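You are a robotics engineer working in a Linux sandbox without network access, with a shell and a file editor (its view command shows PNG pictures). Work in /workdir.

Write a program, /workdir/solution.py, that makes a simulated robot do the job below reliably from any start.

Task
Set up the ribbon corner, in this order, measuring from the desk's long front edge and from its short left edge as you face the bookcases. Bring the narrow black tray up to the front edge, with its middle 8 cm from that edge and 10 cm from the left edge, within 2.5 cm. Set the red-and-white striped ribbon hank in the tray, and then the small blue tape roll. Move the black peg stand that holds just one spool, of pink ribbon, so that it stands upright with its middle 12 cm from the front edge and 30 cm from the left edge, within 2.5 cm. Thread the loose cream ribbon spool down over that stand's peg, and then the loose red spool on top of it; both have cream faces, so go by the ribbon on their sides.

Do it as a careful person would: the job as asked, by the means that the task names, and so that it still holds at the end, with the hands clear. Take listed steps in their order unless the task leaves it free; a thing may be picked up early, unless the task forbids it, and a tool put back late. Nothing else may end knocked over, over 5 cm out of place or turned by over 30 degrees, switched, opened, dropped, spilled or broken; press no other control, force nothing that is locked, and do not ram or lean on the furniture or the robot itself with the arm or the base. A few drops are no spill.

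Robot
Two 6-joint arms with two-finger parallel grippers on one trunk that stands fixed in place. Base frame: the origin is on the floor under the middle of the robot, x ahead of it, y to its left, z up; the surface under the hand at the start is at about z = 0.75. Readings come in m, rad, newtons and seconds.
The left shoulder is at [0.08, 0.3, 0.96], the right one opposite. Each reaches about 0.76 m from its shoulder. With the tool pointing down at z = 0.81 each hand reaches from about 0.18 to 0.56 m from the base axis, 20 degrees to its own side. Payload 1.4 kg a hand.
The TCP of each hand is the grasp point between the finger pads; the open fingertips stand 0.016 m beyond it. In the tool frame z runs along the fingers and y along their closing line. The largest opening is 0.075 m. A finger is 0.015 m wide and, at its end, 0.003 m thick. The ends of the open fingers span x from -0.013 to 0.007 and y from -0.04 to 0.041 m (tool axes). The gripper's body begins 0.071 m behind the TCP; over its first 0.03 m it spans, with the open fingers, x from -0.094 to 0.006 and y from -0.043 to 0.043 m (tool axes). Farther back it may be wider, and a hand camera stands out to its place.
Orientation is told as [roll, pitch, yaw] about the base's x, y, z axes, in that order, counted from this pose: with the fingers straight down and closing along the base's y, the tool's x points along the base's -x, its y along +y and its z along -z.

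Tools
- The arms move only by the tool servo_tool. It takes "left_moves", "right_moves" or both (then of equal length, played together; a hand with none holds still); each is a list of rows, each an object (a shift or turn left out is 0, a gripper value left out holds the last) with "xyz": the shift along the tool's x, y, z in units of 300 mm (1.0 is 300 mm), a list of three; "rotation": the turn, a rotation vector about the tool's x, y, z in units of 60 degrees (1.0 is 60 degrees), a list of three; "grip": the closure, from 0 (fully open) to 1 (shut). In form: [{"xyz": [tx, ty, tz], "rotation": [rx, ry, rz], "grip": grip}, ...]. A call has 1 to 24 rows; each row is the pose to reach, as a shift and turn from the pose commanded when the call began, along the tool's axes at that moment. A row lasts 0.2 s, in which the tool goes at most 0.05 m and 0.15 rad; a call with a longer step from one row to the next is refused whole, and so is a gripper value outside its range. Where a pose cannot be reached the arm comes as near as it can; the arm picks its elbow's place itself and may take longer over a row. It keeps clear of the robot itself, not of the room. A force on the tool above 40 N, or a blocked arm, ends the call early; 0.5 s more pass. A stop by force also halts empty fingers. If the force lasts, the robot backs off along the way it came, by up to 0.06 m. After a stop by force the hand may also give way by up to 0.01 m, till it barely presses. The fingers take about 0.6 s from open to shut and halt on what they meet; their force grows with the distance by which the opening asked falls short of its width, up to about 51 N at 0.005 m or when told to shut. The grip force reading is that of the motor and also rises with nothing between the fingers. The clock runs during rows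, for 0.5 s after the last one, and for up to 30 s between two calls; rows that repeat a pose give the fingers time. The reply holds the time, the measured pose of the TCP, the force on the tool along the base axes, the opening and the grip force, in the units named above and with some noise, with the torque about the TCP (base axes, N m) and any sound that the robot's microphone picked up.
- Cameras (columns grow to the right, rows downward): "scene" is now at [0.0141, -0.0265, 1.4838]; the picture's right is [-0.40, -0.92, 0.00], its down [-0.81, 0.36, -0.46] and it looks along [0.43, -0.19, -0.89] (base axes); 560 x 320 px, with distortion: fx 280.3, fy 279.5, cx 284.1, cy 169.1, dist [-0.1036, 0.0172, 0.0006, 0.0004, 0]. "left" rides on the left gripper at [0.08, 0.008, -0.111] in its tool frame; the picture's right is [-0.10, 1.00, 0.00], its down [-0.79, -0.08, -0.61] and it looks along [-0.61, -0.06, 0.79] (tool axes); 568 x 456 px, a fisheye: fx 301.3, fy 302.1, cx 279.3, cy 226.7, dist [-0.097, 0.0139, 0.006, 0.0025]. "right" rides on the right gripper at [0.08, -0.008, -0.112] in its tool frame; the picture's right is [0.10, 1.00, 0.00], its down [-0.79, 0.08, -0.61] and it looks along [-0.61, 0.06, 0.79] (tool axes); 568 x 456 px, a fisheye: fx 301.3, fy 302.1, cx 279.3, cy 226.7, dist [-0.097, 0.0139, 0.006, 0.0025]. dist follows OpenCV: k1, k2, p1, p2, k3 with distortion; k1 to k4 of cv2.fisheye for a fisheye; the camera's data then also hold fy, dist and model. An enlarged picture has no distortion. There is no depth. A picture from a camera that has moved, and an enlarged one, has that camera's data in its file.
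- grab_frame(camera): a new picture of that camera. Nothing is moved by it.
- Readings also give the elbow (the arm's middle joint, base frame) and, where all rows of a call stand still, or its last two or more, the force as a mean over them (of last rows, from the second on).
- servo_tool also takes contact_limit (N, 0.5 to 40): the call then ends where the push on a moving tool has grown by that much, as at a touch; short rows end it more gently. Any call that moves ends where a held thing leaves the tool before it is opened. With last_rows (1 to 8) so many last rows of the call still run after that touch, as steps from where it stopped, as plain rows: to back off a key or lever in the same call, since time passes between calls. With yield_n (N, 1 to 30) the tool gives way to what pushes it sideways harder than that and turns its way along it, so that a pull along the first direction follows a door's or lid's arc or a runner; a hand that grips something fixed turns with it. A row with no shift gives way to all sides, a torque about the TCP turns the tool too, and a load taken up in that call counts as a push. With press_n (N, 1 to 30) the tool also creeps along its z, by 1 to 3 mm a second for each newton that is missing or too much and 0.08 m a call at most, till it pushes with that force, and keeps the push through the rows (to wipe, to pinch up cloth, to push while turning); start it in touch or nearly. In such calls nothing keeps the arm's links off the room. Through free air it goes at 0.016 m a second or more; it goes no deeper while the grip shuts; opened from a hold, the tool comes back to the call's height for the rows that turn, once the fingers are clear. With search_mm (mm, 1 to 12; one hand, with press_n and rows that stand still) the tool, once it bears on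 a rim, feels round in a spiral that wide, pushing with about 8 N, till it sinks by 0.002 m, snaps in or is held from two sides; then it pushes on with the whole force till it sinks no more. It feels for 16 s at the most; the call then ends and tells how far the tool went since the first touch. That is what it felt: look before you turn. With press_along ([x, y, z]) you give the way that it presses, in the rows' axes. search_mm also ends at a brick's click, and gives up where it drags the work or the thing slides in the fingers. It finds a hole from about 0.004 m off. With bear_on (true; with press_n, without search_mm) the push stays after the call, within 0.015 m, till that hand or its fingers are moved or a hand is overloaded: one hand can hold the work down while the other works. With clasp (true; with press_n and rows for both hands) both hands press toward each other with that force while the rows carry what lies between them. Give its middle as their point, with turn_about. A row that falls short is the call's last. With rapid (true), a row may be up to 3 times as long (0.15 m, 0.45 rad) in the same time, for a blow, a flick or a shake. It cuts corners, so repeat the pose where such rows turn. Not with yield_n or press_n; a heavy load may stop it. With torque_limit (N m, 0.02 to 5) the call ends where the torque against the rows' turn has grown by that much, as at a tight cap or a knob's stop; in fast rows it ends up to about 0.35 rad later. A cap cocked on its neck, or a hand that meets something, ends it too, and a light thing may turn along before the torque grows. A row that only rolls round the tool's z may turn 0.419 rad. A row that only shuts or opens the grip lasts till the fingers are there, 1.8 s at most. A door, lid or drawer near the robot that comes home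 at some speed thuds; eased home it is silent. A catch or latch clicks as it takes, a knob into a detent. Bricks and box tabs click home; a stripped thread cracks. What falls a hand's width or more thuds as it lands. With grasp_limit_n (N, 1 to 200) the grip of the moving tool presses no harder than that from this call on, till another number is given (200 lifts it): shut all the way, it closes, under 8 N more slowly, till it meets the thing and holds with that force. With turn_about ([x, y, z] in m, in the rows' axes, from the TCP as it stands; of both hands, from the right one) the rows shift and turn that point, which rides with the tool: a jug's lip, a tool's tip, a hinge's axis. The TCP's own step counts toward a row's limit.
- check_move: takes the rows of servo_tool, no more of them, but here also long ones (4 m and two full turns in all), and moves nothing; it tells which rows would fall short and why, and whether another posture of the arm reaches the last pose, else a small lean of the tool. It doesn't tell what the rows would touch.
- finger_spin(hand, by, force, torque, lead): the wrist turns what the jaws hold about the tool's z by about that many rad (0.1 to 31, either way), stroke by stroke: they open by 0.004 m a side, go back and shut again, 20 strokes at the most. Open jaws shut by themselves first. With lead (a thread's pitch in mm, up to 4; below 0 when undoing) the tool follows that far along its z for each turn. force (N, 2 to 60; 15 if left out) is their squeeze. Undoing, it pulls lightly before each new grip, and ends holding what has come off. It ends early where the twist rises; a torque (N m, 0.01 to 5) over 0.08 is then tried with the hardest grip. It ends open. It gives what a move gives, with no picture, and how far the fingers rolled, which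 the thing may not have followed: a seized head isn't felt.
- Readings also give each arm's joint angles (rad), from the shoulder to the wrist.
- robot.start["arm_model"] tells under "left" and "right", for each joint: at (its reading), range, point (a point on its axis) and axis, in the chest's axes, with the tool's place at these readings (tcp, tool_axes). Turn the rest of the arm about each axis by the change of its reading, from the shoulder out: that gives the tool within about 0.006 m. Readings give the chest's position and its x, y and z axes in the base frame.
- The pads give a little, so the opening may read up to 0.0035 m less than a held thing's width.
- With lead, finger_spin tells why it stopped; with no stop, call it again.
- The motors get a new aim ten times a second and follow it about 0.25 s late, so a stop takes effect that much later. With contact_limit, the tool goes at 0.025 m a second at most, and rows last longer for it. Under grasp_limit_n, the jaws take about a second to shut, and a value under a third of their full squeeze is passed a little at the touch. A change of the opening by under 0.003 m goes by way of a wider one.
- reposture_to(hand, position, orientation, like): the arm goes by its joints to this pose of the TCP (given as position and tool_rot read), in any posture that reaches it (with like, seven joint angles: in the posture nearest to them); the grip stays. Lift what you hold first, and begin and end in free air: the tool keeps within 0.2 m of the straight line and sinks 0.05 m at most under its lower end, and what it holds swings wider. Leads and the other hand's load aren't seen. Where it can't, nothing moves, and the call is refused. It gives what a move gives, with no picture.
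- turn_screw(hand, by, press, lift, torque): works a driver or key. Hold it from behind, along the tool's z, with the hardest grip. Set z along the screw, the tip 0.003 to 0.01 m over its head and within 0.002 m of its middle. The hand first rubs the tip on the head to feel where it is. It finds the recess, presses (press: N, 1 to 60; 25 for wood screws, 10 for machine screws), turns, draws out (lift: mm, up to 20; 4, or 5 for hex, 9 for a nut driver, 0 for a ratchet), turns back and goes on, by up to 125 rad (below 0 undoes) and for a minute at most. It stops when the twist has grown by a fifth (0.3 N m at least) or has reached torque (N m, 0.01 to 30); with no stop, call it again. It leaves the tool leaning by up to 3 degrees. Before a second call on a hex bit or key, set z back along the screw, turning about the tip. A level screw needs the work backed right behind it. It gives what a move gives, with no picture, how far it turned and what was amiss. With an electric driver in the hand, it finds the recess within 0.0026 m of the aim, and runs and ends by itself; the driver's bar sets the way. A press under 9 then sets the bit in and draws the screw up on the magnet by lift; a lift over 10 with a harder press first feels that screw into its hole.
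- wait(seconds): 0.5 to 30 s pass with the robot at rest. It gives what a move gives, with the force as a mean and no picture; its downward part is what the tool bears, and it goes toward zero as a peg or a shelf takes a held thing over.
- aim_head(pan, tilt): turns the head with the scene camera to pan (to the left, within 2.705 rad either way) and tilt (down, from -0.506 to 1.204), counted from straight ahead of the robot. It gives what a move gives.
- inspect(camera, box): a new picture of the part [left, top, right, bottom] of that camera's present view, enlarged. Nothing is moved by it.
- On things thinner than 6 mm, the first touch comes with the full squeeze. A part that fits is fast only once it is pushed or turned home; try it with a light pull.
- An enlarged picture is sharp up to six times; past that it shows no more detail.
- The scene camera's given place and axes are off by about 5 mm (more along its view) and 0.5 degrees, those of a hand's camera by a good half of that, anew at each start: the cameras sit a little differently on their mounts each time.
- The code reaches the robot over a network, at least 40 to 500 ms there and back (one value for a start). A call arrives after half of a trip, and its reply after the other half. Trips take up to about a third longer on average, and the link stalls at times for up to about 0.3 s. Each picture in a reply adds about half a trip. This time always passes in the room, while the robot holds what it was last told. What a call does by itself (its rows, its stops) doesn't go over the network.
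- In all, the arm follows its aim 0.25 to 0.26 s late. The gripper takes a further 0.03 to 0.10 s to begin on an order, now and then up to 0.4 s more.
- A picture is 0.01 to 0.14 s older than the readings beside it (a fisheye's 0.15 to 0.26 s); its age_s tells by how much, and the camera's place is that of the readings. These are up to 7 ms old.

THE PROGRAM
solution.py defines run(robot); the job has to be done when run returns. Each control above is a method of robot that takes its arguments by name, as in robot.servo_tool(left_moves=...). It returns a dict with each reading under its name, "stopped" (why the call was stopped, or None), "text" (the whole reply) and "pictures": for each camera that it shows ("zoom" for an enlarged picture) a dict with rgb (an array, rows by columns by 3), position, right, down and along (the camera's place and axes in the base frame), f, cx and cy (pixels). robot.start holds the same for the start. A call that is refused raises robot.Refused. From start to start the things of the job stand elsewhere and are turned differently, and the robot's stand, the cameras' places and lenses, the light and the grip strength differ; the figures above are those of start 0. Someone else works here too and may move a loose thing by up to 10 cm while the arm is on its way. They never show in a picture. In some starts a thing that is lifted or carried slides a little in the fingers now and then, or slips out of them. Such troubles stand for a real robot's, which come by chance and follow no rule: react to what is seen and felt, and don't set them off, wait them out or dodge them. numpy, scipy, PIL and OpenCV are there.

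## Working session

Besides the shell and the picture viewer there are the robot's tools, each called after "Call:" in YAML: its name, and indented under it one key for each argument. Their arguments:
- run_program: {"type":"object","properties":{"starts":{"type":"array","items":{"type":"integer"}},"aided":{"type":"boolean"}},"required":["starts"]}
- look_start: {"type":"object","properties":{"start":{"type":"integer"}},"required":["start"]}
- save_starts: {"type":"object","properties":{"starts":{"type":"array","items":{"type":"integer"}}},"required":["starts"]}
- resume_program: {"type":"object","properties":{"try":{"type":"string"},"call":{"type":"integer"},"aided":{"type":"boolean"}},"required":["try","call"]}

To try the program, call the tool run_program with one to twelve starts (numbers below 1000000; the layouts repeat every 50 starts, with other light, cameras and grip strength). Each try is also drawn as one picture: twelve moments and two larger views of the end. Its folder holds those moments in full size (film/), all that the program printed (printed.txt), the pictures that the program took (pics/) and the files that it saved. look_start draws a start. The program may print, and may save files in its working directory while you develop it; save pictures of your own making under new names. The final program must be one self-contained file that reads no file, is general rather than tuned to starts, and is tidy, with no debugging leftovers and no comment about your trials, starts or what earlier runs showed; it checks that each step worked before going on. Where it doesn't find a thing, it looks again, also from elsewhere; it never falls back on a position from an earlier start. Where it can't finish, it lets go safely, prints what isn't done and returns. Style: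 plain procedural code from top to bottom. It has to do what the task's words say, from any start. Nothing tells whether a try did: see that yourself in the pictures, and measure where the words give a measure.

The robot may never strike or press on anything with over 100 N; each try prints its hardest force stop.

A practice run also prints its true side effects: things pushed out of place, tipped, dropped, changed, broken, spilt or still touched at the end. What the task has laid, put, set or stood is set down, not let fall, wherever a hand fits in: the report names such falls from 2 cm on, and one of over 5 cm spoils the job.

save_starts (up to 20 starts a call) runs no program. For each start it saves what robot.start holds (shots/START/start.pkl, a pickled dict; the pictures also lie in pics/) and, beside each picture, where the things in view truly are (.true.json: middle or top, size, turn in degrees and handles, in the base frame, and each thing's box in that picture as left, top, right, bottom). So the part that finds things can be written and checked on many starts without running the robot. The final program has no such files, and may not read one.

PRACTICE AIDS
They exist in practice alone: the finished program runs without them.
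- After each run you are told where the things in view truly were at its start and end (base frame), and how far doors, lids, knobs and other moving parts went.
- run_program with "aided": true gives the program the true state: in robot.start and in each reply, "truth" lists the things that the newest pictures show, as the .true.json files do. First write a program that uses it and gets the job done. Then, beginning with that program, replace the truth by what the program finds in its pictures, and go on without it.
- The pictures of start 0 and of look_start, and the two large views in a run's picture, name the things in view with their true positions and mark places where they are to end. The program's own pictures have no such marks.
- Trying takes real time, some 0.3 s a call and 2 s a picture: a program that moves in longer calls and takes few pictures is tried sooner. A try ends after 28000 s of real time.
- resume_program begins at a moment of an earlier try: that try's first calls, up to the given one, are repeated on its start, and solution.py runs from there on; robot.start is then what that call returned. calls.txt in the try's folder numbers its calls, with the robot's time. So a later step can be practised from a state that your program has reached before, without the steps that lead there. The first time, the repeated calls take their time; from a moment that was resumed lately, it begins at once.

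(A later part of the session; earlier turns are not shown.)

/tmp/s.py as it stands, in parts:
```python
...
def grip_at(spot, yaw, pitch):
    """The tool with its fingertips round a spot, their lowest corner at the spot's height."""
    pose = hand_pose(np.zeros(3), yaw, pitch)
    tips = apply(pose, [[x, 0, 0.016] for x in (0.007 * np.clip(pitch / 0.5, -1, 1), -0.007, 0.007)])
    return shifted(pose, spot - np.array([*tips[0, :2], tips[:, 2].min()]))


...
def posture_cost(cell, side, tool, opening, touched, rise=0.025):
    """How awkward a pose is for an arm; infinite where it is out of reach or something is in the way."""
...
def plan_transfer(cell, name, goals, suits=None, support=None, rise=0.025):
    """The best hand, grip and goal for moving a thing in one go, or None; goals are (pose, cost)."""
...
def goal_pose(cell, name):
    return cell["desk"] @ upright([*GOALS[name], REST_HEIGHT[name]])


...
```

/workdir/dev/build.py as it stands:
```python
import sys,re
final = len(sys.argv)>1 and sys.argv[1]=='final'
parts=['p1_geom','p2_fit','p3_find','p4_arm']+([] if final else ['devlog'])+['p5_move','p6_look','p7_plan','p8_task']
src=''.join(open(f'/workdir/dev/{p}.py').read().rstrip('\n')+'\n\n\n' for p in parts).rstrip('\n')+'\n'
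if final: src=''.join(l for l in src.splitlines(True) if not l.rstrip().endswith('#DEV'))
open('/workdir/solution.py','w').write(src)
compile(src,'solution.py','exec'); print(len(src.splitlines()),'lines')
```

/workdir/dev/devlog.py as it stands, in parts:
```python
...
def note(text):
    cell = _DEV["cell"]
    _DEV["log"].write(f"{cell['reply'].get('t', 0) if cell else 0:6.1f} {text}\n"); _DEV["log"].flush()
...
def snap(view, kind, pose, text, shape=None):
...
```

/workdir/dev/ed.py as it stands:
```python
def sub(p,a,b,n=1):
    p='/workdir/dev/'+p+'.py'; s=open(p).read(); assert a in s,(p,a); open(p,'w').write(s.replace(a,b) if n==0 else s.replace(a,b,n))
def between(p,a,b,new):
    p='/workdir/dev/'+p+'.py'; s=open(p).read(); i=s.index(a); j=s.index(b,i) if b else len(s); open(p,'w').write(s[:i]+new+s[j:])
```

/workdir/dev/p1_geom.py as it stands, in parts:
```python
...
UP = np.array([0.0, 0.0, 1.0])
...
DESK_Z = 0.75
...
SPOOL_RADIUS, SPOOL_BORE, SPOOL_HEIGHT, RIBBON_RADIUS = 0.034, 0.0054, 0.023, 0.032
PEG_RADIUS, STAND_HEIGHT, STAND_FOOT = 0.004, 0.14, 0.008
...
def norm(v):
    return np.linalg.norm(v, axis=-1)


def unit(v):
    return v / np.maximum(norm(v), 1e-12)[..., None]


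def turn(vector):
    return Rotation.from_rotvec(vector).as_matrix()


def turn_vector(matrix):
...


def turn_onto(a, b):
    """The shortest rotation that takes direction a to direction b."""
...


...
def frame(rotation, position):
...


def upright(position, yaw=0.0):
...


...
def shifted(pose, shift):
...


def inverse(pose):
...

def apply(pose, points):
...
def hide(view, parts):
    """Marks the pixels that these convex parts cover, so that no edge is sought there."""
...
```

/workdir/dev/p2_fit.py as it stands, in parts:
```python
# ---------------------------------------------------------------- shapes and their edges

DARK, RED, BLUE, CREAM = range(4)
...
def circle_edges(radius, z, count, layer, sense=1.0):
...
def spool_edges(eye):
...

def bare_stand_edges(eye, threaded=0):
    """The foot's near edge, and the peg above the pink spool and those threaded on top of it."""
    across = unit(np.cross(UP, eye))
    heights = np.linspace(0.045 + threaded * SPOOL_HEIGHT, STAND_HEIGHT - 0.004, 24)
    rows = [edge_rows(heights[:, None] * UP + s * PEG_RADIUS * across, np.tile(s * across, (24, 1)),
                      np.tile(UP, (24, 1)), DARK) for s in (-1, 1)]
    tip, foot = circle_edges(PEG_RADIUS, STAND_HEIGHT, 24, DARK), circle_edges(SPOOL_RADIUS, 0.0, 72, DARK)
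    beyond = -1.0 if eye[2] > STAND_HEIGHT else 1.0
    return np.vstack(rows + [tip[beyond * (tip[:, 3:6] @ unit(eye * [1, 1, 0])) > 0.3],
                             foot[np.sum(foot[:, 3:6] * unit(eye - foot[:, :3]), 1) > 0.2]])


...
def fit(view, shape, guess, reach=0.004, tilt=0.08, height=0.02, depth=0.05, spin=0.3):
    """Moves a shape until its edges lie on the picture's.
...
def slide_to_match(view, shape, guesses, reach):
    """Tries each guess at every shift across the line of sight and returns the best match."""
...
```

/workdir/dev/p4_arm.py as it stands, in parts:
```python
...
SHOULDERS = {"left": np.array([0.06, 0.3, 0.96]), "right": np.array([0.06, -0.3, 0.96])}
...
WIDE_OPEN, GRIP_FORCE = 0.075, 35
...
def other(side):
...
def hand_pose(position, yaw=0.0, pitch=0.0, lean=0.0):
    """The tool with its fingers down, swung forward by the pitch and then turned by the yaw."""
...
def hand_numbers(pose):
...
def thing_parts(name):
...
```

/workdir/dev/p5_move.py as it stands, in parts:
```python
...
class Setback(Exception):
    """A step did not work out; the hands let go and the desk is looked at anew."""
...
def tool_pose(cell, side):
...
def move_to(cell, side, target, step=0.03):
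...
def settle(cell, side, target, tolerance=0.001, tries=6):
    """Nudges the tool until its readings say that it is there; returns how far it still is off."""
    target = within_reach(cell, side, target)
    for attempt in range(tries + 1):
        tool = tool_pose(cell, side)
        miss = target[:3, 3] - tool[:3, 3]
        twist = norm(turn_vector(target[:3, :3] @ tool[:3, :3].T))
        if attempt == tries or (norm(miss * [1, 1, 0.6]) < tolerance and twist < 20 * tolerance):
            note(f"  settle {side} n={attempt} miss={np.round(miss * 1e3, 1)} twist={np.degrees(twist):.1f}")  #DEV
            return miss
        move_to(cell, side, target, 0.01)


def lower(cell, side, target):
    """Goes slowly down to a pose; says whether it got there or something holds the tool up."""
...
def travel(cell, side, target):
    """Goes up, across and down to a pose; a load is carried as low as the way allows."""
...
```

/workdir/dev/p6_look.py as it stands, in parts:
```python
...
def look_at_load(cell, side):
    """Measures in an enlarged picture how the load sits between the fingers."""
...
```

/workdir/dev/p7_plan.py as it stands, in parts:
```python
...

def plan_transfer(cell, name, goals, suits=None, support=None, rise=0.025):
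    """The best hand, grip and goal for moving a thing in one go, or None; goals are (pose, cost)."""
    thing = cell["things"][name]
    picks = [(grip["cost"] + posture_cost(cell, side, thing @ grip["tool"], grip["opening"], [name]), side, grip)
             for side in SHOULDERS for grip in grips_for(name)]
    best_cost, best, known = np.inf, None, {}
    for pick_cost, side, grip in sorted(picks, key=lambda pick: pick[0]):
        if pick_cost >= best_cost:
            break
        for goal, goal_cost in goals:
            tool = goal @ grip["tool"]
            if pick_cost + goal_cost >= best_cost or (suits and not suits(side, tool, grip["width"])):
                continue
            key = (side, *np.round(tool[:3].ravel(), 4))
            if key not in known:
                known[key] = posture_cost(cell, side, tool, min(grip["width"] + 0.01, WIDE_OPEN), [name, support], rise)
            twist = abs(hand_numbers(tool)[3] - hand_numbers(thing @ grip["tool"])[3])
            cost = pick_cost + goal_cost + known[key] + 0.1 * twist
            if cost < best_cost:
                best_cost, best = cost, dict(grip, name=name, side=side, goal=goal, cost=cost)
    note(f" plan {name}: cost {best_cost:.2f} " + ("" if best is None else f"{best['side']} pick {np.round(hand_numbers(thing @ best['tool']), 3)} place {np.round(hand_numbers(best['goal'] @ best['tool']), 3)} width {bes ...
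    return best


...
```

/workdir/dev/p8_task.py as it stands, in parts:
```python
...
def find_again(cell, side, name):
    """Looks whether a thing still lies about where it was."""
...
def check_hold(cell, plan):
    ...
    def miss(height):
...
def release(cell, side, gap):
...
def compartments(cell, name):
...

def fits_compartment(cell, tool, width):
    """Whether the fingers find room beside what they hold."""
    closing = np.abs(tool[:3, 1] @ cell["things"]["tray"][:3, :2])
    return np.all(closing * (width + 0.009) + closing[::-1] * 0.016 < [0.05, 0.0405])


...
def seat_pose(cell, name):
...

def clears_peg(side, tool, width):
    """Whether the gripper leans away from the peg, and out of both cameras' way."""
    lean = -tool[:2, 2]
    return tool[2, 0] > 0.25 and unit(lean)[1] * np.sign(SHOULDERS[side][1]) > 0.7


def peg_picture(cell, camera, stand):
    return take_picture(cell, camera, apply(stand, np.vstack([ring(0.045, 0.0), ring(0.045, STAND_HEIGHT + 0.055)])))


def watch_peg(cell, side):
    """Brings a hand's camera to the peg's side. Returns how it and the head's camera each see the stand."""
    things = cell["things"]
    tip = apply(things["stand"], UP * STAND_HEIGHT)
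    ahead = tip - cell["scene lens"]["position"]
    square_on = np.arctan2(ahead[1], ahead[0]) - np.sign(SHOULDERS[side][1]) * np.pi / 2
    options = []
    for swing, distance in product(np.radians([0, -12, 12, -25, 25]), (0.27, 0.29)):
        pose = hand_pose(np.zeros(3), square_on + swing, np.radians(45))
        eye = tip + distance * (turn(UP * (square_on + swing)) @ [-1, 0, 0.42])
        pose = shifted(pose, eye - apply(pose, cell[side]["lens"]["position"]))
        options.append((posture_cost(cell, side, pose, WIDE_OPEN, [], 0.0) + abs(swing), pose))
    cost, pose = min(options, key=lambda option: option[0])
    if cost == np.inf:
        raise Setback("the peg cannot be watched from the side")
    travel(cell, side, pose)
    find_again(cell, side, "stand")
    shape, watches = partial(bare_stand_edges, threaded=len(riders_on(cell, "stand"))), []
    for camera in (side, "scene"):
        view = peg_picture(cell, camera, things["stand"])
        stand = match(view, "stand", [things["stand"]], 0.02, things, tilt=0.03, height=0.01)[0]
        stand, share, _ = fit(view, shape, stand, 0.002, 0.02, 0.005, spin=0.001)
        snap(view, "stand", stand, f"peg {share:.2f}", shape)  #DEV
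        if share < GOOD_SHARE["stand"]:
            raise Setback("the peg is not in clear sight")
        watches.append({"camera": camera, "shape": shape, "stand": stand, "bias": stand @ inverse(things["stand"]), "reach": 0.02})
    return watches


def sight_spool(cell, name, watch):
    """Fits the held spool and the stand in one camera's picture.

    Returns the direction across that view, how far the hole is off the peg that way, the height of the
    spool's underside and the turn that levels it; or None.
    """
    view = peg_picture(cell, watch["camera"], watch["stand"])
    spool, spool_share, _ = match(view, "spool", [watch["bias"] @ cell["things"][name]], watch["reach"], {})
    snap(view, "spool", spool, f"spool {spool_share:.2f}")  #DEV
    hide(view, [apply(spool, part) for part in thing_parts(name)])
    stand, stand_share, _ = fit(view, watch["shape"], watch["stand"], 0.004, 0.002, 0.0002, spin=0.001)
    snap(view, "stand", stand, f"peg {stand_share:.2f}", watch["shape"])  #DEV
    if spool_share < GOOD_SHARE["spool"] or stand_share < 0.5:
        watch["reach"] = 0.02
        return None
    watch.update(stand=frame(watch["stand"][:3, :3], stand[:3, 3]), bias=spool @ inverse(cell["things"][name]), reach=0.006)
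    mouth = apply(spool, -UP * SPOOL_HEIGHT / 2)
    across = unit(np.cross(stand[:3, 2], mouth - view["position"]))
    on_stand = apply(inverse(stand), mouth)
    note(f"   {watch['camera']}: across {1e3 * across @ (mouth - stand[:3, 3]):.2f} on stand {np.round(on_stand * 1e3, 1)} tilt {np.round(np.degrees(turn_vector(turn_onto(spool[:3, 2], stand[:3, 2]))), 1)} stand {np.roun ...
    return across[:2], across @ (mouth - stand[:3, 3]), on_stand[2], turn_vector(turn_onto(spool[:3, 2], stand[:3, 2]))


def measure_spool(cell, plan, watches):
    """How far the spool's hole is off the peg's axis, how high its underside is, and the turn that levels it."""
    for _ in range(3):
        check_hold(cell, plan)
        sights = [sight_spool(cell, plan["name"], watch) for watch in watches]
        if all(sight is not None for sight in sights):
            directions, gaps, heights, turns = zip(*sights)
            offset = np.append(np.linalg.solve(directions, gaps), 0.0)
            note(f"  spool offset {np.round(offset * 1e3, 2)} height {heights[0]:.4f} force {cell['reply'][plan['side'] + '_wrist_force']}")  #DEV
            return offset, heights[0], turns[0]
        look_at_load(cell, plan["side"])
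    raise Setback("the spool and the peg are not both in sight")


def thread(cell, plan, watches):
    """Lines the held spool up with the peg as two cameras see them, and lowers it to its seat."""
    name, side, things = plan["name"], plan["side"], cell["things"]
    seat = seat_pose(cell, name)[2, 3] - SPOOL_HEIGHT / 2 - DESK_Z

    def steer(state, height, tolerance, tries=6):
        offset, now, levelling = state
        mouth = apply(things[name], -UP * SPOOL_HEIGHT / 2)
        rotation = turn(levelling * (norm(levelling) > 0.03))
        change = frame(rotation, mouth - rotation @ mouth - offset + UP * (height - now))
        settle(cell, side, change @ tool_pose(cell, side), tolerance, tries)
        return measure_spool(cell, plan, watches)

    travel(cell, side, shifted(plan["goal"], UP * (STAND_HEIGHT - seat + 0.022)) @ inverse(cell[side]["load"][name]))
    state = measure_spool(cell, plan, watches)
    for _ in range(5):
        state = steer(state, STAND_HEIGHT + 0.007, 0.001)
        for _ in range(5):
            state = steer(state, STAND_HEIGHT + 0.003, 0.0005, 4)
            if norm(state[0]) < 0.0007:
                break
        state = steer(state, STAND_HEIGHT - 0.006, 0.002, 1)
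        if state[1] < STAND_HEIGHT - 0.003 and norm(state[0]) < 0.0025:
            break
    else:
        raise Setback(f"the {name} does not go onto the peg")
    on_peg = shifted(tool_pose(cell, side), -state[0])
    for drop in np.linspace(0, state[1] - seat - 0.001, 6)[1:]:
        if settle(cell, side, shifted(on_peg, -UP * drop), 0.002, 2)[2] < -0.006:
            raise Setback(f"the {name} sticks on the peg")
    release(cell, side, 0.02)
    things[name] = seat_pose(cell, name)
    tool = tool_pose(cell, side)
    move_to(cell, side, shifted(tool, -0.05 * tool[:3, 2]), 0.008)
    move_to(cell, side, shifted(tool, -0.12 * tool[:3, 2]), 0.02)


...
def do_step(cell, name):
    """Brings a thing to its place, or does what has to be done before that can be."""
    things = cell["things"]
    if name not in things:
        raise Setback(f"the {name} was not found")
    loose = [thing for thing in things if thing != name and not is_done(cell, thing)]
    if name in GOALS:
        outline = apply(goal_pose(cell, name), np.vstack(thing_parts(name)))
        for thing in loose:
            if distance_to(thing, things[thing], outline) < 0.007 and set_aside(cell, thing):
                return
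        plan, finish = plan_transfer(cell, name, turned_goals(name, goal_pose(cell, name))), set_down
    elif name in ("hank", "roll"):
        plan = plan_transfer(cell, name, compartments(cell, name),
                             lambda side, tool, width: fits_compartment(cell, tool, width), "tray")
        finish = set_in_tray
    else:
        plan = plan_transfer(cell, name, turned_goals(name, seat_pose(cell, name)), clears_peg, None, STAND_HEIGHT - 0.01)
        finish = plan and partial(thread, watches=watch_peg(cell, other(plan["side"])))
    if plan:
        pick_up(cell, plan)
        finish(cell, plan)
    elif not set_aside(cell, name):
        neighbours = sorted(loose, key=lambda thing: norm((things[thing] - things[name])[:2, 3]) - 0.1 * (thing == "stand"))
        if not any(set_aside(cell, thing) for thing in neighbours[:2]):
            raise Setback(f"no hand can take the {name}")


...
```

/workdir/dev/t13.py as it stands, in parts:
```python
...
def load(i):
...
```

```bash
cd /workdir; grep -v "tilt \[.*rows\|  = \|rel \|look left\|look right\|mount" runs/019_start0/dev_log.txt | grep -v "snap.* \(tray\|hank\|roll\|stand\|red spool\|cream spool\) " | cut -c1-150 | head -190
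```

```text
 440.1 desk raw [0.2929 0.1997] -0.004 closer (array([0.3907, 0.1986]), np.float64(-0.009))
 440.1     snap 1 found tray
 440.1     snap 1 found stand
 440.1     snap 1 found roll
 440.1     snap 1 found hank
 440.1     snap 1 found spool
 440.1   redness 0.786368727684021
 440.1     snap 1 found spool
 440.1   redness -0.026554208248853683
 440.1 STEP cream spool
 440.1  plan cream spool: cost 2.47 right pick [ 0.514 -0.242  0.77  -1.309 -0.28   0.   ] place [ 0.409 -0.103  0.801 -1.309 -0.28   0.   ] width 0.0
 440.1  travel left to [ 0.436  0.029  0.981 -1.83   0.785  0.   ] z=0.981 stops=2 cost=0.42
 454.4     snap 3 peg 0.86
 454.4     snap 4 peg 1.00
 454.4  travel right to [ 0.514 -0.242  0.83  -1.309 -0.28   0.   ] z=0.921 stops=2 cost=0.26
 468.0   settle right n=1 miss=[-0.9 -0.3 -0.9] twist=0.3
 468.0   over rim: miss [-0.5 -1.2  0.8]
 470.4   lower right miss=[0.2 0.1 0.4] F=[1.0, 0.1, 0.8]
 472.1   lower right miss=[1.5 0.7 1.4] F=[-1.0, 0.0, 1.0]
 472.1   settle right n=0 miss=[1.5 0.7 0.4] twist=0.4
 472.1   at grip: seen=True miss [-0.9  2.  -0.9]
 474.6   shut: 0.0668 force 31.2
 476.3    in hand cream spool: [1.8 0.  0.2] rot [ 0.  -0.1  0. ] at [-1.6  0.1  7.2]
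 476.3  travel right to [ 0.409 -0.102  0.931 -1.309 -0.281  0.   ] z=0.931 stops=2 cost=0.17
 483.9     snap 10 spool 0.79
 483.9     snap 10 peg 0.85
 483.9    left: across 0.69 on stand [  0.6  -0.5 162.1] tilt [0.3 0.3 0. ] stand [ 0.4093 -0.1027  0.75  ]
 483.9     snap 11 spool 0.94
 483.9     snap 11 peg 1.00
 483.9    scene: across -4.66 on stand [ -2.3  -4.2 163. ] tilt [ 0.2 -0.   0. ] stand [ 0.412  -0.1031  0.7443]
 483.9   spool offset [-0.5  -4.71  0.  ] height 0.1621 force [3.7, 0.1, -0.2]
 490.6   settle right n=4 miss=[-0.3  0.7  0.2] twist=0.2
 490.6     snap 12 spool 0.83
 490.6     snap 12 peg 0.80
 490.6    left: across -0.94 on stand [  0.2   4.2 146.2] tilt [0.3 0.2 0. ] stand [ 0.4093 -0.1026  0.75  ]
 490.6     snap 13 spool 0.96
 490.6     snap 13 peg 1.00
 490.6    scene: across 0.74 on stand [ -2.5   1.5 147.8] tilt [ 0.1 -0.1  0. ] stand [ 0.412  -0.1031  0.7443]
 490.6   spool offset [-0.71  0.96  0.  ] height 0.1462 force [-1.4, -0.2, -4.1]
 497.1   settle right n=4 miss=[ 0.2 -0.3 -0.6] twist=0.3
 497.1     snap 14 spool 0.89
 497.1     snap 14 peg 0.88
 497.1    left: across -0.39 on stand [ -0.    1.5 143.1] tilt [ 0.6 -0.1  0. ] stand [ 0.4095 -0.1025  0.75  ]
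 497.1     snap 15 spool 0.96
 497.1     snap 15 peg 1.00
 497.1    scene: across -0.25 on stand [ -1.8   0.2 144.5] tilt [ 0.2 -0.2  0. ] stand [ 0.412  -0.1031  0.7443]
 497.1   spool offset [-0.44 -0.14  0.  ] height 0.1431 force [1.8, 0.4, -2.1]
 499.6   settle right n=1 miss=[-0.2 -0.7 -3.1] twist=0.4
 499.6     snap 16 spool 0.89
 499.6     snap 16 peg 0.86
 499.6    left: across 0.67 on stand [  1.    1.1 137.4] tilt [0.4 0.3 0. ] stand [ 0.4095 -0.1025  0.75  ]
 499.6     snap 17 spool 0.98
 499.6     snap 17 peg 1.00
 499.6    scene: across 0.38 on stand [ -1.    0.7 139.6] tilt [-0.   0.1  0. ] stand [ 0.412  -0.1031  0.7443]
 499.6   spool offset [0.74 0.19 0.  ] height 0.1374 force [-0.1, -0.8, 0.7]
 506.1   settle right n=4 miss=[-0.1 -0.1  0.7] twist=0.2
 506.1     snap 18 spool 0.83
 506.1     snap 18 peg 0.85
 506.1    left: across 0.30 on stand [  1.2   3.2 146.9] tilt [0.3 0.3 0. ] stand [ 0.4094 -0.1025  0.75  ]
 506.1     snap 19 spool 0.97
 506.1     snap 19 peg 1.00
 506.1    scene: across 0.10 on stand [ -1.7   0.6 148.7] tilt [ 0.2 -0.2  0. ] stand [ 0.412  -0.1031  0.7443]
 506.1   spool offset [0.31 0.01 0.  ] height 0.1469 force [-4.5, -1.2, -0.9]
 510.0   settle right n=2 miss=[ 0.4  0.3 -0.2] twist=0.1
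 510.0     snap 20 spool 0.85
 510.0     snap 20 peg 0.84
 510.0    left: across -0.54 on stand [  0.1   2.4 143. ] tilt [0.4 0.3 0. ] stand [ 0.4096 -0.1024  0.75  ]
 510.0     snap 21 spool 0.95
 510.0     snap 21 peg 1.00
 510.0    scene: across -0.36 on stand [ -2.5   0.3 144.7] tilt [ 0.1 -0.2 -0. ] stand [ 0.412  -0.1031  0.7443]
 510.0   spool offset [-0.61 -0.2   0.  ] height 0.1430 force [1.3, 0.6, 0.3]
 512.6   settle right n=1 miss=[-0.4 -0.4 -0.6] twist=0.1
 512.6     snap 22 spool 0.88
 512.6     snap 22 peg 0.86
 512.6    left: across 0.52 on stand [  0.9   1.5 134.5] tilt [0.4 0.2 0. ] stand [ 0.4097 -0.1025  0.75  ]
 512.6     snap 23 spool 0.95
 512.6     snap 23 peg 1.00
 512.6    scene: across 0.29 on stand [ -1.1   0.6 136.5] tilt [ 0.2 -0.2  0. ] stand [ 0.412  -0.1031  0.7443]
 512.6   spool offset [0.57 0.14 0.  ] height 0.1345 force [0.6, -0.4, 0.9]
 515.5   settle right n=1 miss=[-0.  -0.3 -0.1] twist=0.0
 517.3   settle right n=1 miss=[0.4 0.5 0.4] twist=0.1
 519.0   settle right n=1 miss=[-0.2 -0.4  0.2] twist=0.1
 520.7   settle right n=1 miss=[-0.   0.1 -0.8] twist=0.2
 522.4   settle right n=1 miss=[ 0.6 -0.4  0.1] twist=0.1
 528.1  travel left to [ 0.33  0.43  0.92 -0.   -0.    0.  ] z=0.982 stops=2 cost=0.41
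 535.6  travel right to [ 0.33 -0.43  0.92 -0.   -0.    0.  ] z=0.920 stops=2 cost=0.31
 539.9     snap 25 stack [0.22 0.89 0.08]
 539.9 STEP red spool
 539.9  plan red spool: cost 2.52 right pick [ 0.408 -0.204  0.77  -1.309 -0.35   0.   ] place [ 0.409 -0.103  0.824 -1.309 -0.35   0.   ] width 0.068
 539.9  travel left to [ 0.436  0.029  0.981 -1.83   0.785  0.   ] z=0.981 stops=2 cost=0.41
 550.3     snap 28 peg 0.86
 550.3     snap 29 peg 1.00
 550.3  travel right to [ 0.408 -0.204  0.83  -1.309 -0.35   0.   ] z=0.920 stops=2 cost=0.24
 563.7   settle right n=1 miss=[ 0.3 -0.1  0.5] twist=0.3
 563.7   over rim: miss [-0.4  0.6 -0.4]
 565.8   lower right miss=[-0.4 -0.2  0. ] F=[0.2, 0.1, 1.6]
 567.5   lower right miss=[ 0.3 -0.9 -0.7] F=[-0.5, -0.4, 1.1]
 567.5   settle right n=0 miss=[ 0.3 -0.9 -1.7] twist=0.2
 567.5   at grip: seen=True miss [-1.7  0.3  1.2]
 569.6   shut: 0.0665 force 32.9
 571.4    in hand red spool: [ 0.7  0.  -0.1] rot [ 0. -0.  0.] at [-3.   0.1  9.4]
 571.4  travel right to [ 0.409 -0.102  0.933 -1.309 -0.352 -0.   ] z=0.933 stops=2 cost=0.10
 577.1     snap 35 spool 0.64
 577.1     snap 35 peg 0.90
 577.1    left: across -1.34 on stand [  3.8  19.  166.8] tilt [2.  0.2 0. ] stand [ 0.4098 -0.1022  0.7498]
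 577.1     snap 36 spool 0.90
 577.1     snap 36 peg 1.00
 577.1    scene: across -4.47 on stand [ -1.6  -4.2 163.6] tilt [1.3 0.7 0. ] stand [ 0.4121 -0.1032  0.7439]
 577.1   spool offset [-2.47 -3.93  0.  ] height 0.1668 force [-4.0, -1.2, -1.3]
 584.0   settle right n=4 miss=[ 1.   0.  -0.1] twist=0.2
 584.0     snap 37 spool 0.52
 584.0     snap 37 peg 0.84
 584.0     snap 38 spool 0.86
 584.0     snap 38 peg 1.00
 584.0    scene: across 1.00 on stand [ -1.1   1.3 143.7] tilt [-0.6  0.3 -0. ] stand [ 0.4121 -0.1032  0.7439]
 584.0    in hand red spool: [0. 0. 0.] rot [0.  0.1 0. ] at [-3.   0.2  9.4]
 584.0     snap 40 spool 0.60
 584.0     snap 40 peg 0.88
 584.0    left: across -1.66 on stand [  3.8  20.  147.3] tilt [ 0.1 -0.2 -0. ] stand [ 0.4098 -0.1021  0.7498]
 584.0     snap 41 spool 0.91
 584.0     snap 41 peg 1.00
 584.0    scene: across 1.00 on stand [ -0.9   1.3 143.7] tilt [-0.6  0.4 -0. ] stand [ 0.4121 -0.1032  0.7439]
 584.0   spool offset [-1.33  1.41  0.  ] height 0.1473 force [-3.3, -0.4, -1.9]
 592.4   settle right n=4 miss=[-1.1 -0.9 -2.9] twist=0.8
 592.4     snap 42 spool 0.72
 592.4     snap 42 peg 0.89
 592.4    left: across -0.22 on stand [  5.3  20.3 146.6] tilt [-0.9 -0.3 -0. ] stand [ 0.41   -0.1019  0.7498]
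 592.4     snap 43 spool 0.91
 592.4     snap 43 peg 1.00
 592.4    scene: across 1.71 on stand [  2.1   1.2 141.4] tilt [-1.5  0.8 -0. ] stand [ 0.4121 -0.103   0.7439]
 592.4   spool offset [0.24 1.71 0.  ] height 0.1466 force [2.7, 2.1, 6.3]
 599.0   settle right n=4 miss=[-0.3 -1.1 -2.8] twist=0.6
 599.0     snap 44 spool 0.72
 599.0     snap 44 peg 0.89
 599.0    left: across 0.70 on stand [  4.4  13.9 144.8] tilt [-1.1 -0.2 -0. ] stand [ 0.4102 -0.1019  0.7498]
 599.0     snap 45 spool 0.94
 599.0     snap 45 peg 1.00
 599.0    scene: across 1.69 on stand [  1.6   1.3 142.5] tilt [-2.2  0.7 -0. ] stand [ 0.4122 -0.1029  0.7439]
 599.0   spool offset [1.11 1.45 0.  ] height 0.1448 force [0.5, -0.9, 8.6]
 605.6   settle right n=4 miss=[-1.4 -0.3 -1.6] twist=0.4
 605.6     snap 46 spool 0.70
 605.6     snap 46 peg 0.91
 605.6    left: across 0.85 on stand [  4.9  15.1 145.4] tilt [-1.5  0.1 -0. ] stand [ 0.4102 -0.102   0.7498]
 605.6     snap 47 spool 0.92
 605.6     snap 47 peg 1.00
 605.6    scene: across 1.32 on stand [  1.    1.1 143.6] tilt [-2.7  0.9 -0. ] stand [ 0.4122 -0.103   0.7439]
 605.6   spool offset [1.16 1.05 0.  ] height 0.1454 force [0.6, 1.2, 8.8]
 612.1   settle right n=4 miss=[-0.1 -1.6 -2.1] twist=0.5
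 612.1     snap 48 spool 0.70
 612.1     snap 48 peg 0.88
 612.1    left: across 0.17 on stand [  5.5  19.8 146.9] tilt [-2.2  0.1 -0. ] stand [ 0.4102 -0.102   0.7498]
 612.1     snap 49 spool 0.90
 612.1     snap 49 peg 1.00
 612.1    scene: across 0.79 on stand [  0.9   0.6 143.5] tilt [-3.   0.6 -0. ] stand [ 0.4122 -0.1031  0.7439]
 612.1   spool offset [0.36 0.71 0.  ] height 0.1469 force [-2.5, -0.4, 9.7]
 618.5   settle right n=4 miss=[-0.2 -0.8 -3. ] twist=0.3
 618.5     snap 50 spool 0.84
 618.5     snap 50 peg 0.89
 618.5    left: across 2.69 on stand [  5.7  11.2 144.4] tilt [-1.  -0.8 -0. ] stand [ 0.4104 -0.1018  0.7498]
 618.5     snap 51 spool 0.93
 618.5     snap 51 peg 1.00
 618.5    scene: across 0.56 on stand [  1.6   0.1 142.4] tilt [-1.1  0.9 -0. ] stand [ 0.4122 -0.103   0.7439]
 618.5   spool offset [ 2.73 -0.18  0.  ] height 0.1444 force [-3.0, -0.9, 13.4]
 621.3   settle right n=1 miss=[ -2.7  -0.1 -10.1] twist=1.0
 621.3     snap 52 spool 0.68
 621.3     snap 52 peg 0.91
 621.3    left: across 0.29 on stand [  6.4  22.8 147.6] tilt [-1.2  1.1  0. ] stand [ 0.4105 -0.1016  0.7498]
 621.3     snap 53 spool 0.91
 621.3     snap 53 peg 1.00
 621.3    scene: across 0.77 on stand [  2.3   0.2 141.8] tilt [-1.6  2.2 -0. ] stand [ 0.4124 -0.1027  0.7439]
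 621.3   spool offset [0.48 0.67 0.  ] height 0.1476 force [1.4, -0.7, 19.5]
 621.3   settle right n=0 miss=[-0.5 -0.7 -0.6] twist=0.0
 621.3     snap 54 spool 0.69
 621.3     snap 54 peg 0.91
 621.3    left: across 0.86 on stand [  5.9  18.7 146.3] tilt [-1.   1.2  0. ] stand [ 0.4106 -0.1014  0.7498]
 621.3     snap 55 spool 0.90
 621.3     snap 55 peg 1.00
 621.3    scene: across 0.73 on stand [  2.1   0.2 141.9] tilt [-1.6  2.1 -0. ] stand [ 0.4124 -0.1026  0.7439]
 621.3   spool offset [1.02 0.48 0.  ] height 0.1463 force [1.4, -0.7, 19.5]
 629.1   settle right n=4 miss=[-0.8 -0.7 -2.8] twist=0.8
 629.1     snap 56 spool 0.69
 629.1     snap 56 peg 0.89
 629.1    left: across 0.27 on stand [  6.1  21.7 147.2] tilt [-1.5  1.8  0. ] stand [ 0.4107 -0.1009  0.7498]
 629.1     snap 57 spool 0.93
 629.1     snap 57 peg 1.00
 629.1    scene: across 0.75 on stand [  1.6   0.3 142.5] tilt [-2.3  2.5 -0. ] stand [ 0.4124 -0.1021  0.7439]
 629.1   spool offset [0.45 0.65 0.  ] height 0.1472 force [0.4, -0.6, 21.3]
 635.6   settle right n=4 miss=[ 0.9 -0.6 -2.1] twist=0.9
 635.6     snap 58 spool 0.66
 635.6     snap 58 peg 0.91
```

```bash
cd /workdir; python3 dev/sh.py 019_start0 3 c140,330,440,568 s2 10 14 35 37 42 52;  grep -v "tilt \[.*rows\|  = \|rel \|look left\|look right\|mount" runs/019_start0/dev_log.txt | grep "spool offset\|SETBACK\|STEP\|stack" | awk '$1>630' | cut -c1-150
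```

```text
 635.6   spool offset [0.94 0.73 0.  ] height 0.1446 force [0.9, -2.4, 26.0]
 642.0   spool offset [0.83 0.52 0.  ] height 0.1450 force [-1.2, -1.1, 24.5]
 645.9   spool offset [0.43 0.57 0.  ] height 0.1469 force [-0.8, -1.0, 26.6]
 652.4   spool offset [1.39 0.19 0.  ] height 0.1446 force [0.8, -0.1, 27.9]
 655.1   spool offset [1.63 0.18 0.  ] height 0.1433 force [-3.7, -1.6, 30.2]
 664.3   spool offset [ 1.   -0.28  0.  ] height 0.1451 force [2.4, 0.5, 25.9]
 670.8   spool offset [ 0.59 -0.52  0.  ] height 0.1453 force [0.0, -0.5, 27.5]
 677.2   spool offset [ 0.7  -0.48  0.  ] height 0.1452 force [0.0, -0.7, 31.5]
 683.7   spool offset [ 1.27 -0.52  0.  ] height 0.1433 force [-0.9, -1.7, 34.3]
 690.2   spool offset [ 2.3  -0.82  0.  ] height 0.1426 force [-1.0, -2.3, 34.0]
 696.7   spool offset [0.18 0.23 0.  ] height 0.1446 force [-1.1, -2.2, 33.9]
 699.5 SETBACK the spool and the peg are not both in sight
 747.4 STEP stand
 787.9     snap 101 stack [0.32 0.91 0.07]
 787.9 STEP red spool
 825.5   spool offset [-1.4  -4.23  0.  ] height 0.1657 force [-3.6, -1.2, -1.1]
 832.2   spool offset [-1.12  2.17  0.  ] height 0.1469 force [2.7, 0.5, 0.5]
 838.7   spool offset [ 0.47 -0.43  0.  ] height 0.1399 force [3.3, 2.1, 0.4]
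 841.3   spool offset [ 0.19 -0.55  0.  ] height 0.1342 force [-6.7, -1.7, 0.2]
 870.3     snap 120 stack [0.38 0.21 0.88]
```

View /workdir/view/a.png

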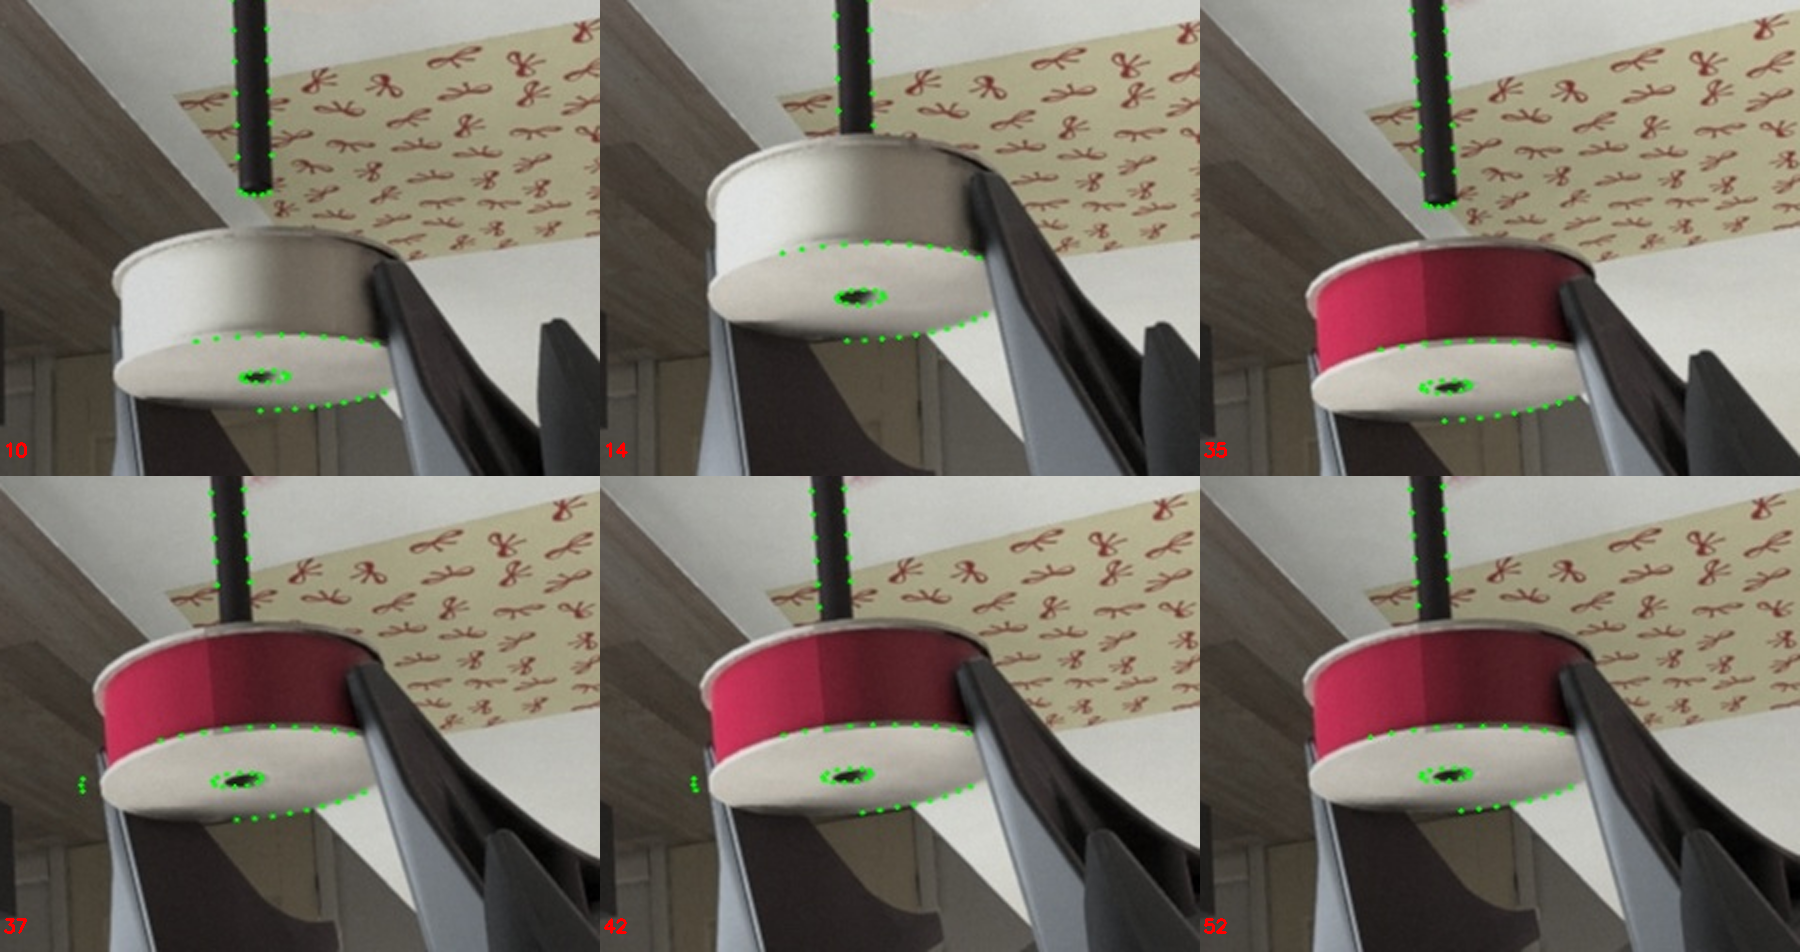

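```bash
cd /workdir; sed -n 1,40p dev/t13.py
```

```text
import os,sys
os.chdir('/tmp'); exec(open('/workdir/solution.py').read()); os.chdir('/workdir'); exec(open('dev/tools.py').read())
def note(t): pass
class Rb: pass
def load(i):
    rb=Rb(); rb.start=pickle.load(open(f'shots/{i}/start.pkl','rb')); cell=new_cell(rb)
    T=[]
    for c in ('scene','left','right'): T+=json.load(open(f'shots/{i}/pics/000_{c}.true.json'))['things']
    g=lambda n:list({tuple(x['centre']):x for x in T if x['name']==n and 'centre' in x}.values())
    dk=g('white packing desk')[0]; cell['desk']=upright([dk['centre'][0]-0.475,dk['centre'][1]+1.15,0.75])
    sp=sorted([s for s in g('ribbon spool') if s['centre'][2]<0.765],key=lambda s:s['centre'][0])
    for n,t in zip(NAMES,[g('ribbon tray')[0],g('striped ribbon hank')[0],g('washi tape roll')[0],g('tall ribbon stand')[0],sp[1],sp[0]]):
        record(cell,n,upright(t['centre'],np.radians(t['yaw'])))
    cell['scene lens']=prepared(rb.start['pictures']['scene'])
    cell['parcels']=find_parcels(cell['scene lens'],cell['desk'])
    return cell
if __name__=='__main__' and len(sys.argv)>1:
  LOG=[]
  def pick_up(cell,plan): 
    h=hand_numbers(cell['things'][plan['name']]@plan['tool']); p=hand_numbers(plan['goal']@plan['tool'])
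    LOG.append(f"{plan['name'][:5]}:{plan['side'][0]} p{np.degrees(h[4]):.0f} y{np.degrees(h[3]):.0f}>{np.degrees(p[3]):.0f} c{plan['cost']:.1f}")
  def fin(cell,plan): cell['things'][plan['name']]=plan['goal']
  set_down=fin
  def set_in_tray(cell,plan): fin(cell,plan)
  def thread(cell,plan): fin(cell,plan)
  def watch_peg(cell,side): pass
  for i in range(int(sys.argv[1]),int(sys.argv[2])):
    cell=load(i); LOG.clear(); t0=time.time()
    for _ in range(10):
        todo=[n for n in NAMES if not is_done(cell,n)]
        if not todo: break
        try: do_step(cell,todo[0])
        except Setback as e: LOG.append(str(e)); break
    print(i,len(LOG),'|'.join(LOG),'%.0fs'%(time.time()-t0),flush=True)
```

```bash
cd /workdir; cat > dev/t25.py <<'E'
import sys; sys.argv=sys.argv[:1]
exec(open('dev/t13.py').read())
cell=load(0)
for front in (0.23,0.28,0.33):
  for left in (0.2,0.25,0.3):
    cell['desk']=upright([front,left,0.75]); cell['parcels'][:]=1
    cell['things']={'stand':goal_pose(cell,'stand')}
    tip=apply(cell['things']['stand'],UP*0.14)
    for side in ('right','left'):
        s=np.sign(SHOULDERS[side][1]); row=[]
        for yaw in (45,60,75,90,105,120):
            g=[shifted(grip_at([0,0,0.003-0.0115],s*np.radians(yaw),p),seat_pose(cell,'cream spool')[:3,3]) for p in (-0.28,-0.35)]
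            hc=min(posture_cost(cell,side,t,0.075,['cream spool',None],0.13) for t in g)
            best=np.inf
            for d,el,pit in product((0.27,0.25),(0.45,),(45,35)):
                pose=hand_pose(np.zeros(3),s*np.radians(yaw),np.radians(pit))
                eye=tip+d*(turn(UP*s*np.radians(yaw))@[-1,0,el])
                pose=shifted(pose,eye-apply(pose,cell[other(side)]['lens']['position']))
                best=min(best,posture_cost(cell,other(side),pose,0.075,[],0.0))
            row.append(f"{yaw}:{hc:.1f}/{best:.1f}")
        print(front,left,side,' '.join(row))
E
python3 dev/t25.py
```

```text
0.23 0.2 right 45:2.7/0.1 60:2.5/0.0 75:2.5/0.0 90:3.7/0.0 105:inf/0.0 120:inf/1.4
0.23 0.2 left 45:5.3/0.1 60:2.8/0.0 75:inf/0.0 90:inf/0.0 105:inf/0.9 120:inf/inf
0.23 0.25 right 45:2.7/0.1 60:2.5/0.0 75:2.6/0.0 90:inf/0.0 105:inf/0.0 120:inf/1.4
0.23 0.25 left 45:3.4/0.1 60:2.5/0.0 75:4.9/0.0 90:inf/0.0 105:inf/0.2 120:inf/2.8
0.23 0.3 right 45:2.9/0.1 60:2.5/0.0 75:3.5/0.0 90:inf/0.0 105:inf/0.0 120:inf/1.9
0.23 0.3 left 45:2.9/0.1 60:2.5/0.0 75:3.5/0.0 90:inf/0.0 105:inf/0.0 120:inf/2.0
0.28 0.2 right 45:3.6/0.0 60:2.6/0.0 75:2.5/0.0 90:3.3/0.0 105:inf/0.0 120:inf/inf
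0.28 0.2 left 45:inf/0.0 60:5.2/0.0 75:5.1/0.0 90:inf/0.0 105:inf/1.8 120:inf/inf
0.28 0.25 right 45:3.9/0.0 60:2.7/0.0 75:2.5/0.0 90:4.9/0.0 105:inf/0.1 120:inf/inf
0.28 0.25 left 45:inf/0.0 60:3.2/0.0 75:3.9/0.0 90:inf/0.0 105:inf/0.8 120:inf/inf
0.28 0.3 right 45:4.9/0.0 60:2.8/0.0 75:2.9/0.0 90:inf/0.0 105:inf/0.3 120:inf/inf
0.28 0.3 left 45:4.9/0.0 60:2.8/0.0 75:2.9/0.0 90:inf/0.0 105:inf/0.3 120:inf/inf
0.33 0.2 right 45:inf/0.0 60:3.9/0.0 75:2.6/0.0 90:3.0/0.0 105:inf/2.1 120:inf/inf
0.33 0.2 left 45:inf/0.0 60:inf/0.0 75:inf/0.0 90:inf/0.2 105:inf/inf 120:inf/inf
0.33 0.25 right 45:inf/0.0 60:4.3/0.0 75:2.6/0.0 90:4.2/0.0 105:inf/1.5 120:inf/inf
0.33 0.25 left 45:inf/0.0 60:inf/0.0 75:3.3/0.0 90:inf/0.0 105:inf/2.7 120:inf/inf
0.33 0.3 right 45:inf/0.0 60:inf/0.0 75:2.6/0.0 90:inf/0.0 105:inf/1.8 120:inf/inf
0.33 0.3 left 45:inf/0.0 60:inf/0.0 75:2.6/0.0 90:inf/0.0 105:inf/1.8 120:inf/inf
```

```bash
cd /workdir; cat > /tmp/e4.py <<'E'
exec(open('dev/ed.py').read())
sub('p2_fit','''def bare_stand_edges(''','''def whole_spool_edges(eye):
    under = circle_edges(SPOOL_RADIUS, -SPOOL_HEIGHT / 2 * np.sign(eye[2]), 96, CREAM)
    return np.vstack([spool_edges(eye), under[np.sum(under[:, 3:6] * unit(eye - under[:, :3]), 1) > -0.1]])


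def bare_stand_edges(''')
sub('p7_plan','''def plan_transfer(cell, name, goals, suits=None, support=None, rise=0.025):
    """The best hand, grip and goal for moving a thing in one go, or None; goals are (pose, cost)."""''','''def plan_transfer(cell, name, goals, extra_cost=None, support=None, rise=0.025):
    """The best hand, grip and goal for moving a thing in one go, or None; goals are (pose, cost)."""''')
sub('p7_plan','''            if pick_cost + goal_cost >= best_cost or (suits and not suits(side, tool, grip["width"])):
''','''            goal_cost += extra_cost(cell, side, tool, grip["width"]) if extra_cost else 0.0
            if pick_cost + goal_cost >= best_cost:
''')
between('p8_task','def fits_compartment','# ------','''def compartment_cost(cell, side, tool, width):
    """Rules out the grips that leave the fingers no room beside what they hold."""
    closing = np.abs(tool[:3, 1] @ cell["things"]["tray"][:3, :2])
    return 0.0 if np.all(closing * (width + 0.009) + closing[::-1] * 0.016 < [0.05, 0.0405]) else np.inf


''')
between('p8_task','def clears_peg','def peg_picture','''def threading_cost(cell, side, tool, width):
    """The gripper has to lean away from the peg, and best does so square to the head camera's view."""
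    lean, ahead = unit(-tool[:2, 2]), unit((tool[:3, 3] - cell["scene lens"]["position"])[:2])
    return 2 * (lean @ ahead) ** 2 if tool[2, 0] > 0.25 and lean[1] * np.sign(SHOULDERS[side][1]) > 0.8 else np.inf


''')
between('p8_task','def watch_peg(cell, side):','''    travel(cell, side, pose)
    find_again(cell, side, "stand")''','''def watch_peg(cell, plan):
    """Brings the free hand's camera to where it will look in between the holding fingers.

    Returns how that camera and the head's each see the stand.
    """
    side, things = other(plan["side"]), cell["things"]
    yaw = hand_numbers(plan["goal"] @ plan["tool"])[3]
    options = []
    for pitch, distance in product(np.radians([45, 35]), (0.26, 0.24)):
        pose = hand_pose(np.zeros(3), yaw, pitch)
        eye = apply(things["stand"], UP * STAND_HEIGHT) + distance * (turn(UP * yaw) @ [-1, 0, 0.48])
        pose = shifted(pose, eye - apply(pose, cell[side]["lens"]["position"]))
        options.append((posture_cost(cell, side, pose, WIDE_OPEN, [], 0.0), pose))
    cost, pose = min(options, key=lambda option: option[0])
    if cost == np.inf:
        raise Setback("the peg cannot be watched from the side")
''')
between('p8_task','def sight_spool(cell, name, watch):','def thread(','''def sight_spool(cell, name, watch):
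    """Fits the held spool and the stand in one camera's picture.

    Returns the camera's place, the line of sight to the hole's lower mouth and the spool's axis, all
    counted from the stand's foot and peg; or None.
    """
    view = peg_picture(cell, watch["camera"], watch["stand"])
    spool_view = view if watch["camera"] == "scene" else dict(view, hidden=np.zeros_like(view["hidden"]))
    spool = slide_to_match(spool_view, whole_spool_edges, [watch["bias"] @ cell["things"][name]], watch["reach"])
    spool, spool_share, _ = fit(spool_view, whole_spool_edges, spool, 0.003, 0.03, depth=0.005, spin=0.001)
    snap(spool_view, "spool", spool, f"spool {spool_share:.2f}", whole_spool_edges)  #DEV
    hide(view, [apply(spool, part) for part in thing_parts(name)])
    stand, stand_share, _ = fit(view, watch["shape"], watch["stand"], 0.004, 0.002, 0.0002, spin=0.001)
    snap(view, "stand", stand, f"peg {stand_share:.2f}", watch["shape"])  #DEV
    if min(spool_share, stand_share) < 0.5:
        watch["reach"] = 0.02
        return None
    watch.update(stand=frame(watch["stand"][:3, :3], stand[:3, 3]), bias=spool @ inverse(cell["things"][name]), reach=0.006)
    from_stand = inverse(frame(turn_onto(UP, stand[:3, 2]), stand[:3, 3]))
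    eye, mouth = apply(from_stand, [view["position"], apply(spool, -UP * SPOOL_HEIGHT / 2)])
    note(f"   {watch['camera']}: on stand {np.round(mouth * 1e3, 1)} axis {np.round(np.degrees(from_stand[:3, :3] @ spool[:3, 2])[:2], 1)} stand {np.round(stand[:3, 3], 4)} shares {spool_share:.2f} {stand_share:.2f}")  #DEV
    return eye, mouth - eye, from_stand[:3, :3] @ spool[:3, 2]


def measure_spool(cell, plan, watches):
    """Where the spool's hole is, counted from the stand's foot, and the turn that sets the spool square to the peg."""
    for _ in range(3):
        check_hold(cell, plan)
        sights = [sight_spool(cell, plan["name"], watch) for watch in watches]
        if all(sight is not None for sight in sights):
            eyes, lines, axes = np.swapaxes(sights, 0, 1)
            ways = np.linalg.solve((lines[:, :2] * [[1], [-1]]).T, (eyes[1] - eyes[0])[:2])
            mouth = eyes[0] + ways[0] * lines[0]
            note(f"  spool at {np.round(mouth * 1e3, 2)} (scene z {1e3 * (eyes[1] + ways[1] * lines[1])[2]:.1f}) force {cell['reply'][plan['side'] + '_wrist_force']}")  #DEV
            return mouth, turn_vector(turn_onto(axes.mean(0), UP))
        look_at_load(cell, plan["side"])
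    raise Setback("the spool and the peg are not both in sight")


''')
between('p8_task','def thread(','''    release(cell, side, 0.02)''','''def thread(cell, plan, watches):
    """Lines the held spool up with the peg as two cameras see them, and lowers it to its seat."""
    name, side, things = plan["name"], plan["side"], cell["things"]
    seat = seat_pose(cell, name)[2, 3] - SPOOL_HEIGHT / 2 - DESK_Z

    def on_axis(height):
        pivot = apply(things[name], -UP * SPOOL_HEIGHT / 2)
        rotation = turn(levelling * (norm(levelling) > 0.025))
        return frame(rotation, pivot - rotation @ pivot + UP * height - mouth) @ tool_pose(cell, side)

    travel(cell, side, shifted(plan["goal"], UP * (STAND_HEIGHT - seat + 0.022)) @ inverse(cell[side]["load"][name]))
    mouth, levelling = measure_spool(cell, plan, watches)
    for _ in range(5):
        for attempt in range(6):
            settle(cell, side, on_axis(STAND_HEIGHT + (0.004 if attempt else 0.008)), 0.0005 if attempt else 0.001, 4)
            mouth, levelling = measure_spool(cell, plan, watches)
            if attempt and norm(mouth[:2]) < 0.0007:
                break
        lower(cell, side, on_axis(STAND_HEIGHT - 0.007))
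        mouth, levelling = measure_spool(cell, plan, watches)
        if mouth[2] < STAND_HEIGHT - 0.003 and norm(mouth[:2]) < 0.0025:
            break
        move_to(cell, side, shifted(tool_pose(cell, side), UP * 0.012), 0.005)
        mouth, levelling = measure_spool(cell, plan, watches)
    else:
        raise Setback(f"the {name} does not go onto the peg")
    for target in [on_axis(height) for height in np.linspace(mouth[2], seat + 0.001, 7)[1:]]:
        if settle(cell, side, target, 0.002, 2)[2] < -0.006:
            raise Setback(f"the {name} sticks on the peg")
''')
sub('p8_task','''        plan = plan_transfer(cell, name, compartments(cell, name),
                             lambda side, tool, width: fits_compartment(cell, tool, width), "tray")
        finish = set_in_tray
''','''        plan, finish = plan_transfer(cell, name, compartments(cell, name), compartment_cost, "tray"), set_in_tray
''')
sub('p8_task','clears_peg, None','threading_cost, None')
sub('p8_task','watch_peg(cell, other(plan["side"]))','watch_peg(cell, plan)')
sub('p5_move','''        if attempt == tries or (norm(miss * [1, 1, 0.6]) < tolerance and twist < 20 * tolerance):''','''        held_up = attempt > 0 and miss[2] < -0.0015 and cell["reply"][f"{side}_wrist_force"][2] > 6
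        if attempt == tries or held_up or (norm(miss * [1, 1, 0.6]) < tolerance and twist < 20 * tolerance):''')
sub('p5_move','''says that it is there; returns how far it still is off."""''','''says that it is there''') if False else None
sub('p5_move','''"""Nudges the tool until its readings say that it is there; returns how far it still is off."""''','''"""Nudges the tool until it is there or something holds it up; returns how far it still is off."""''')
E
python3 /tmp/e4.py && python3 dev/build.py
```

```text
1598 lines
```

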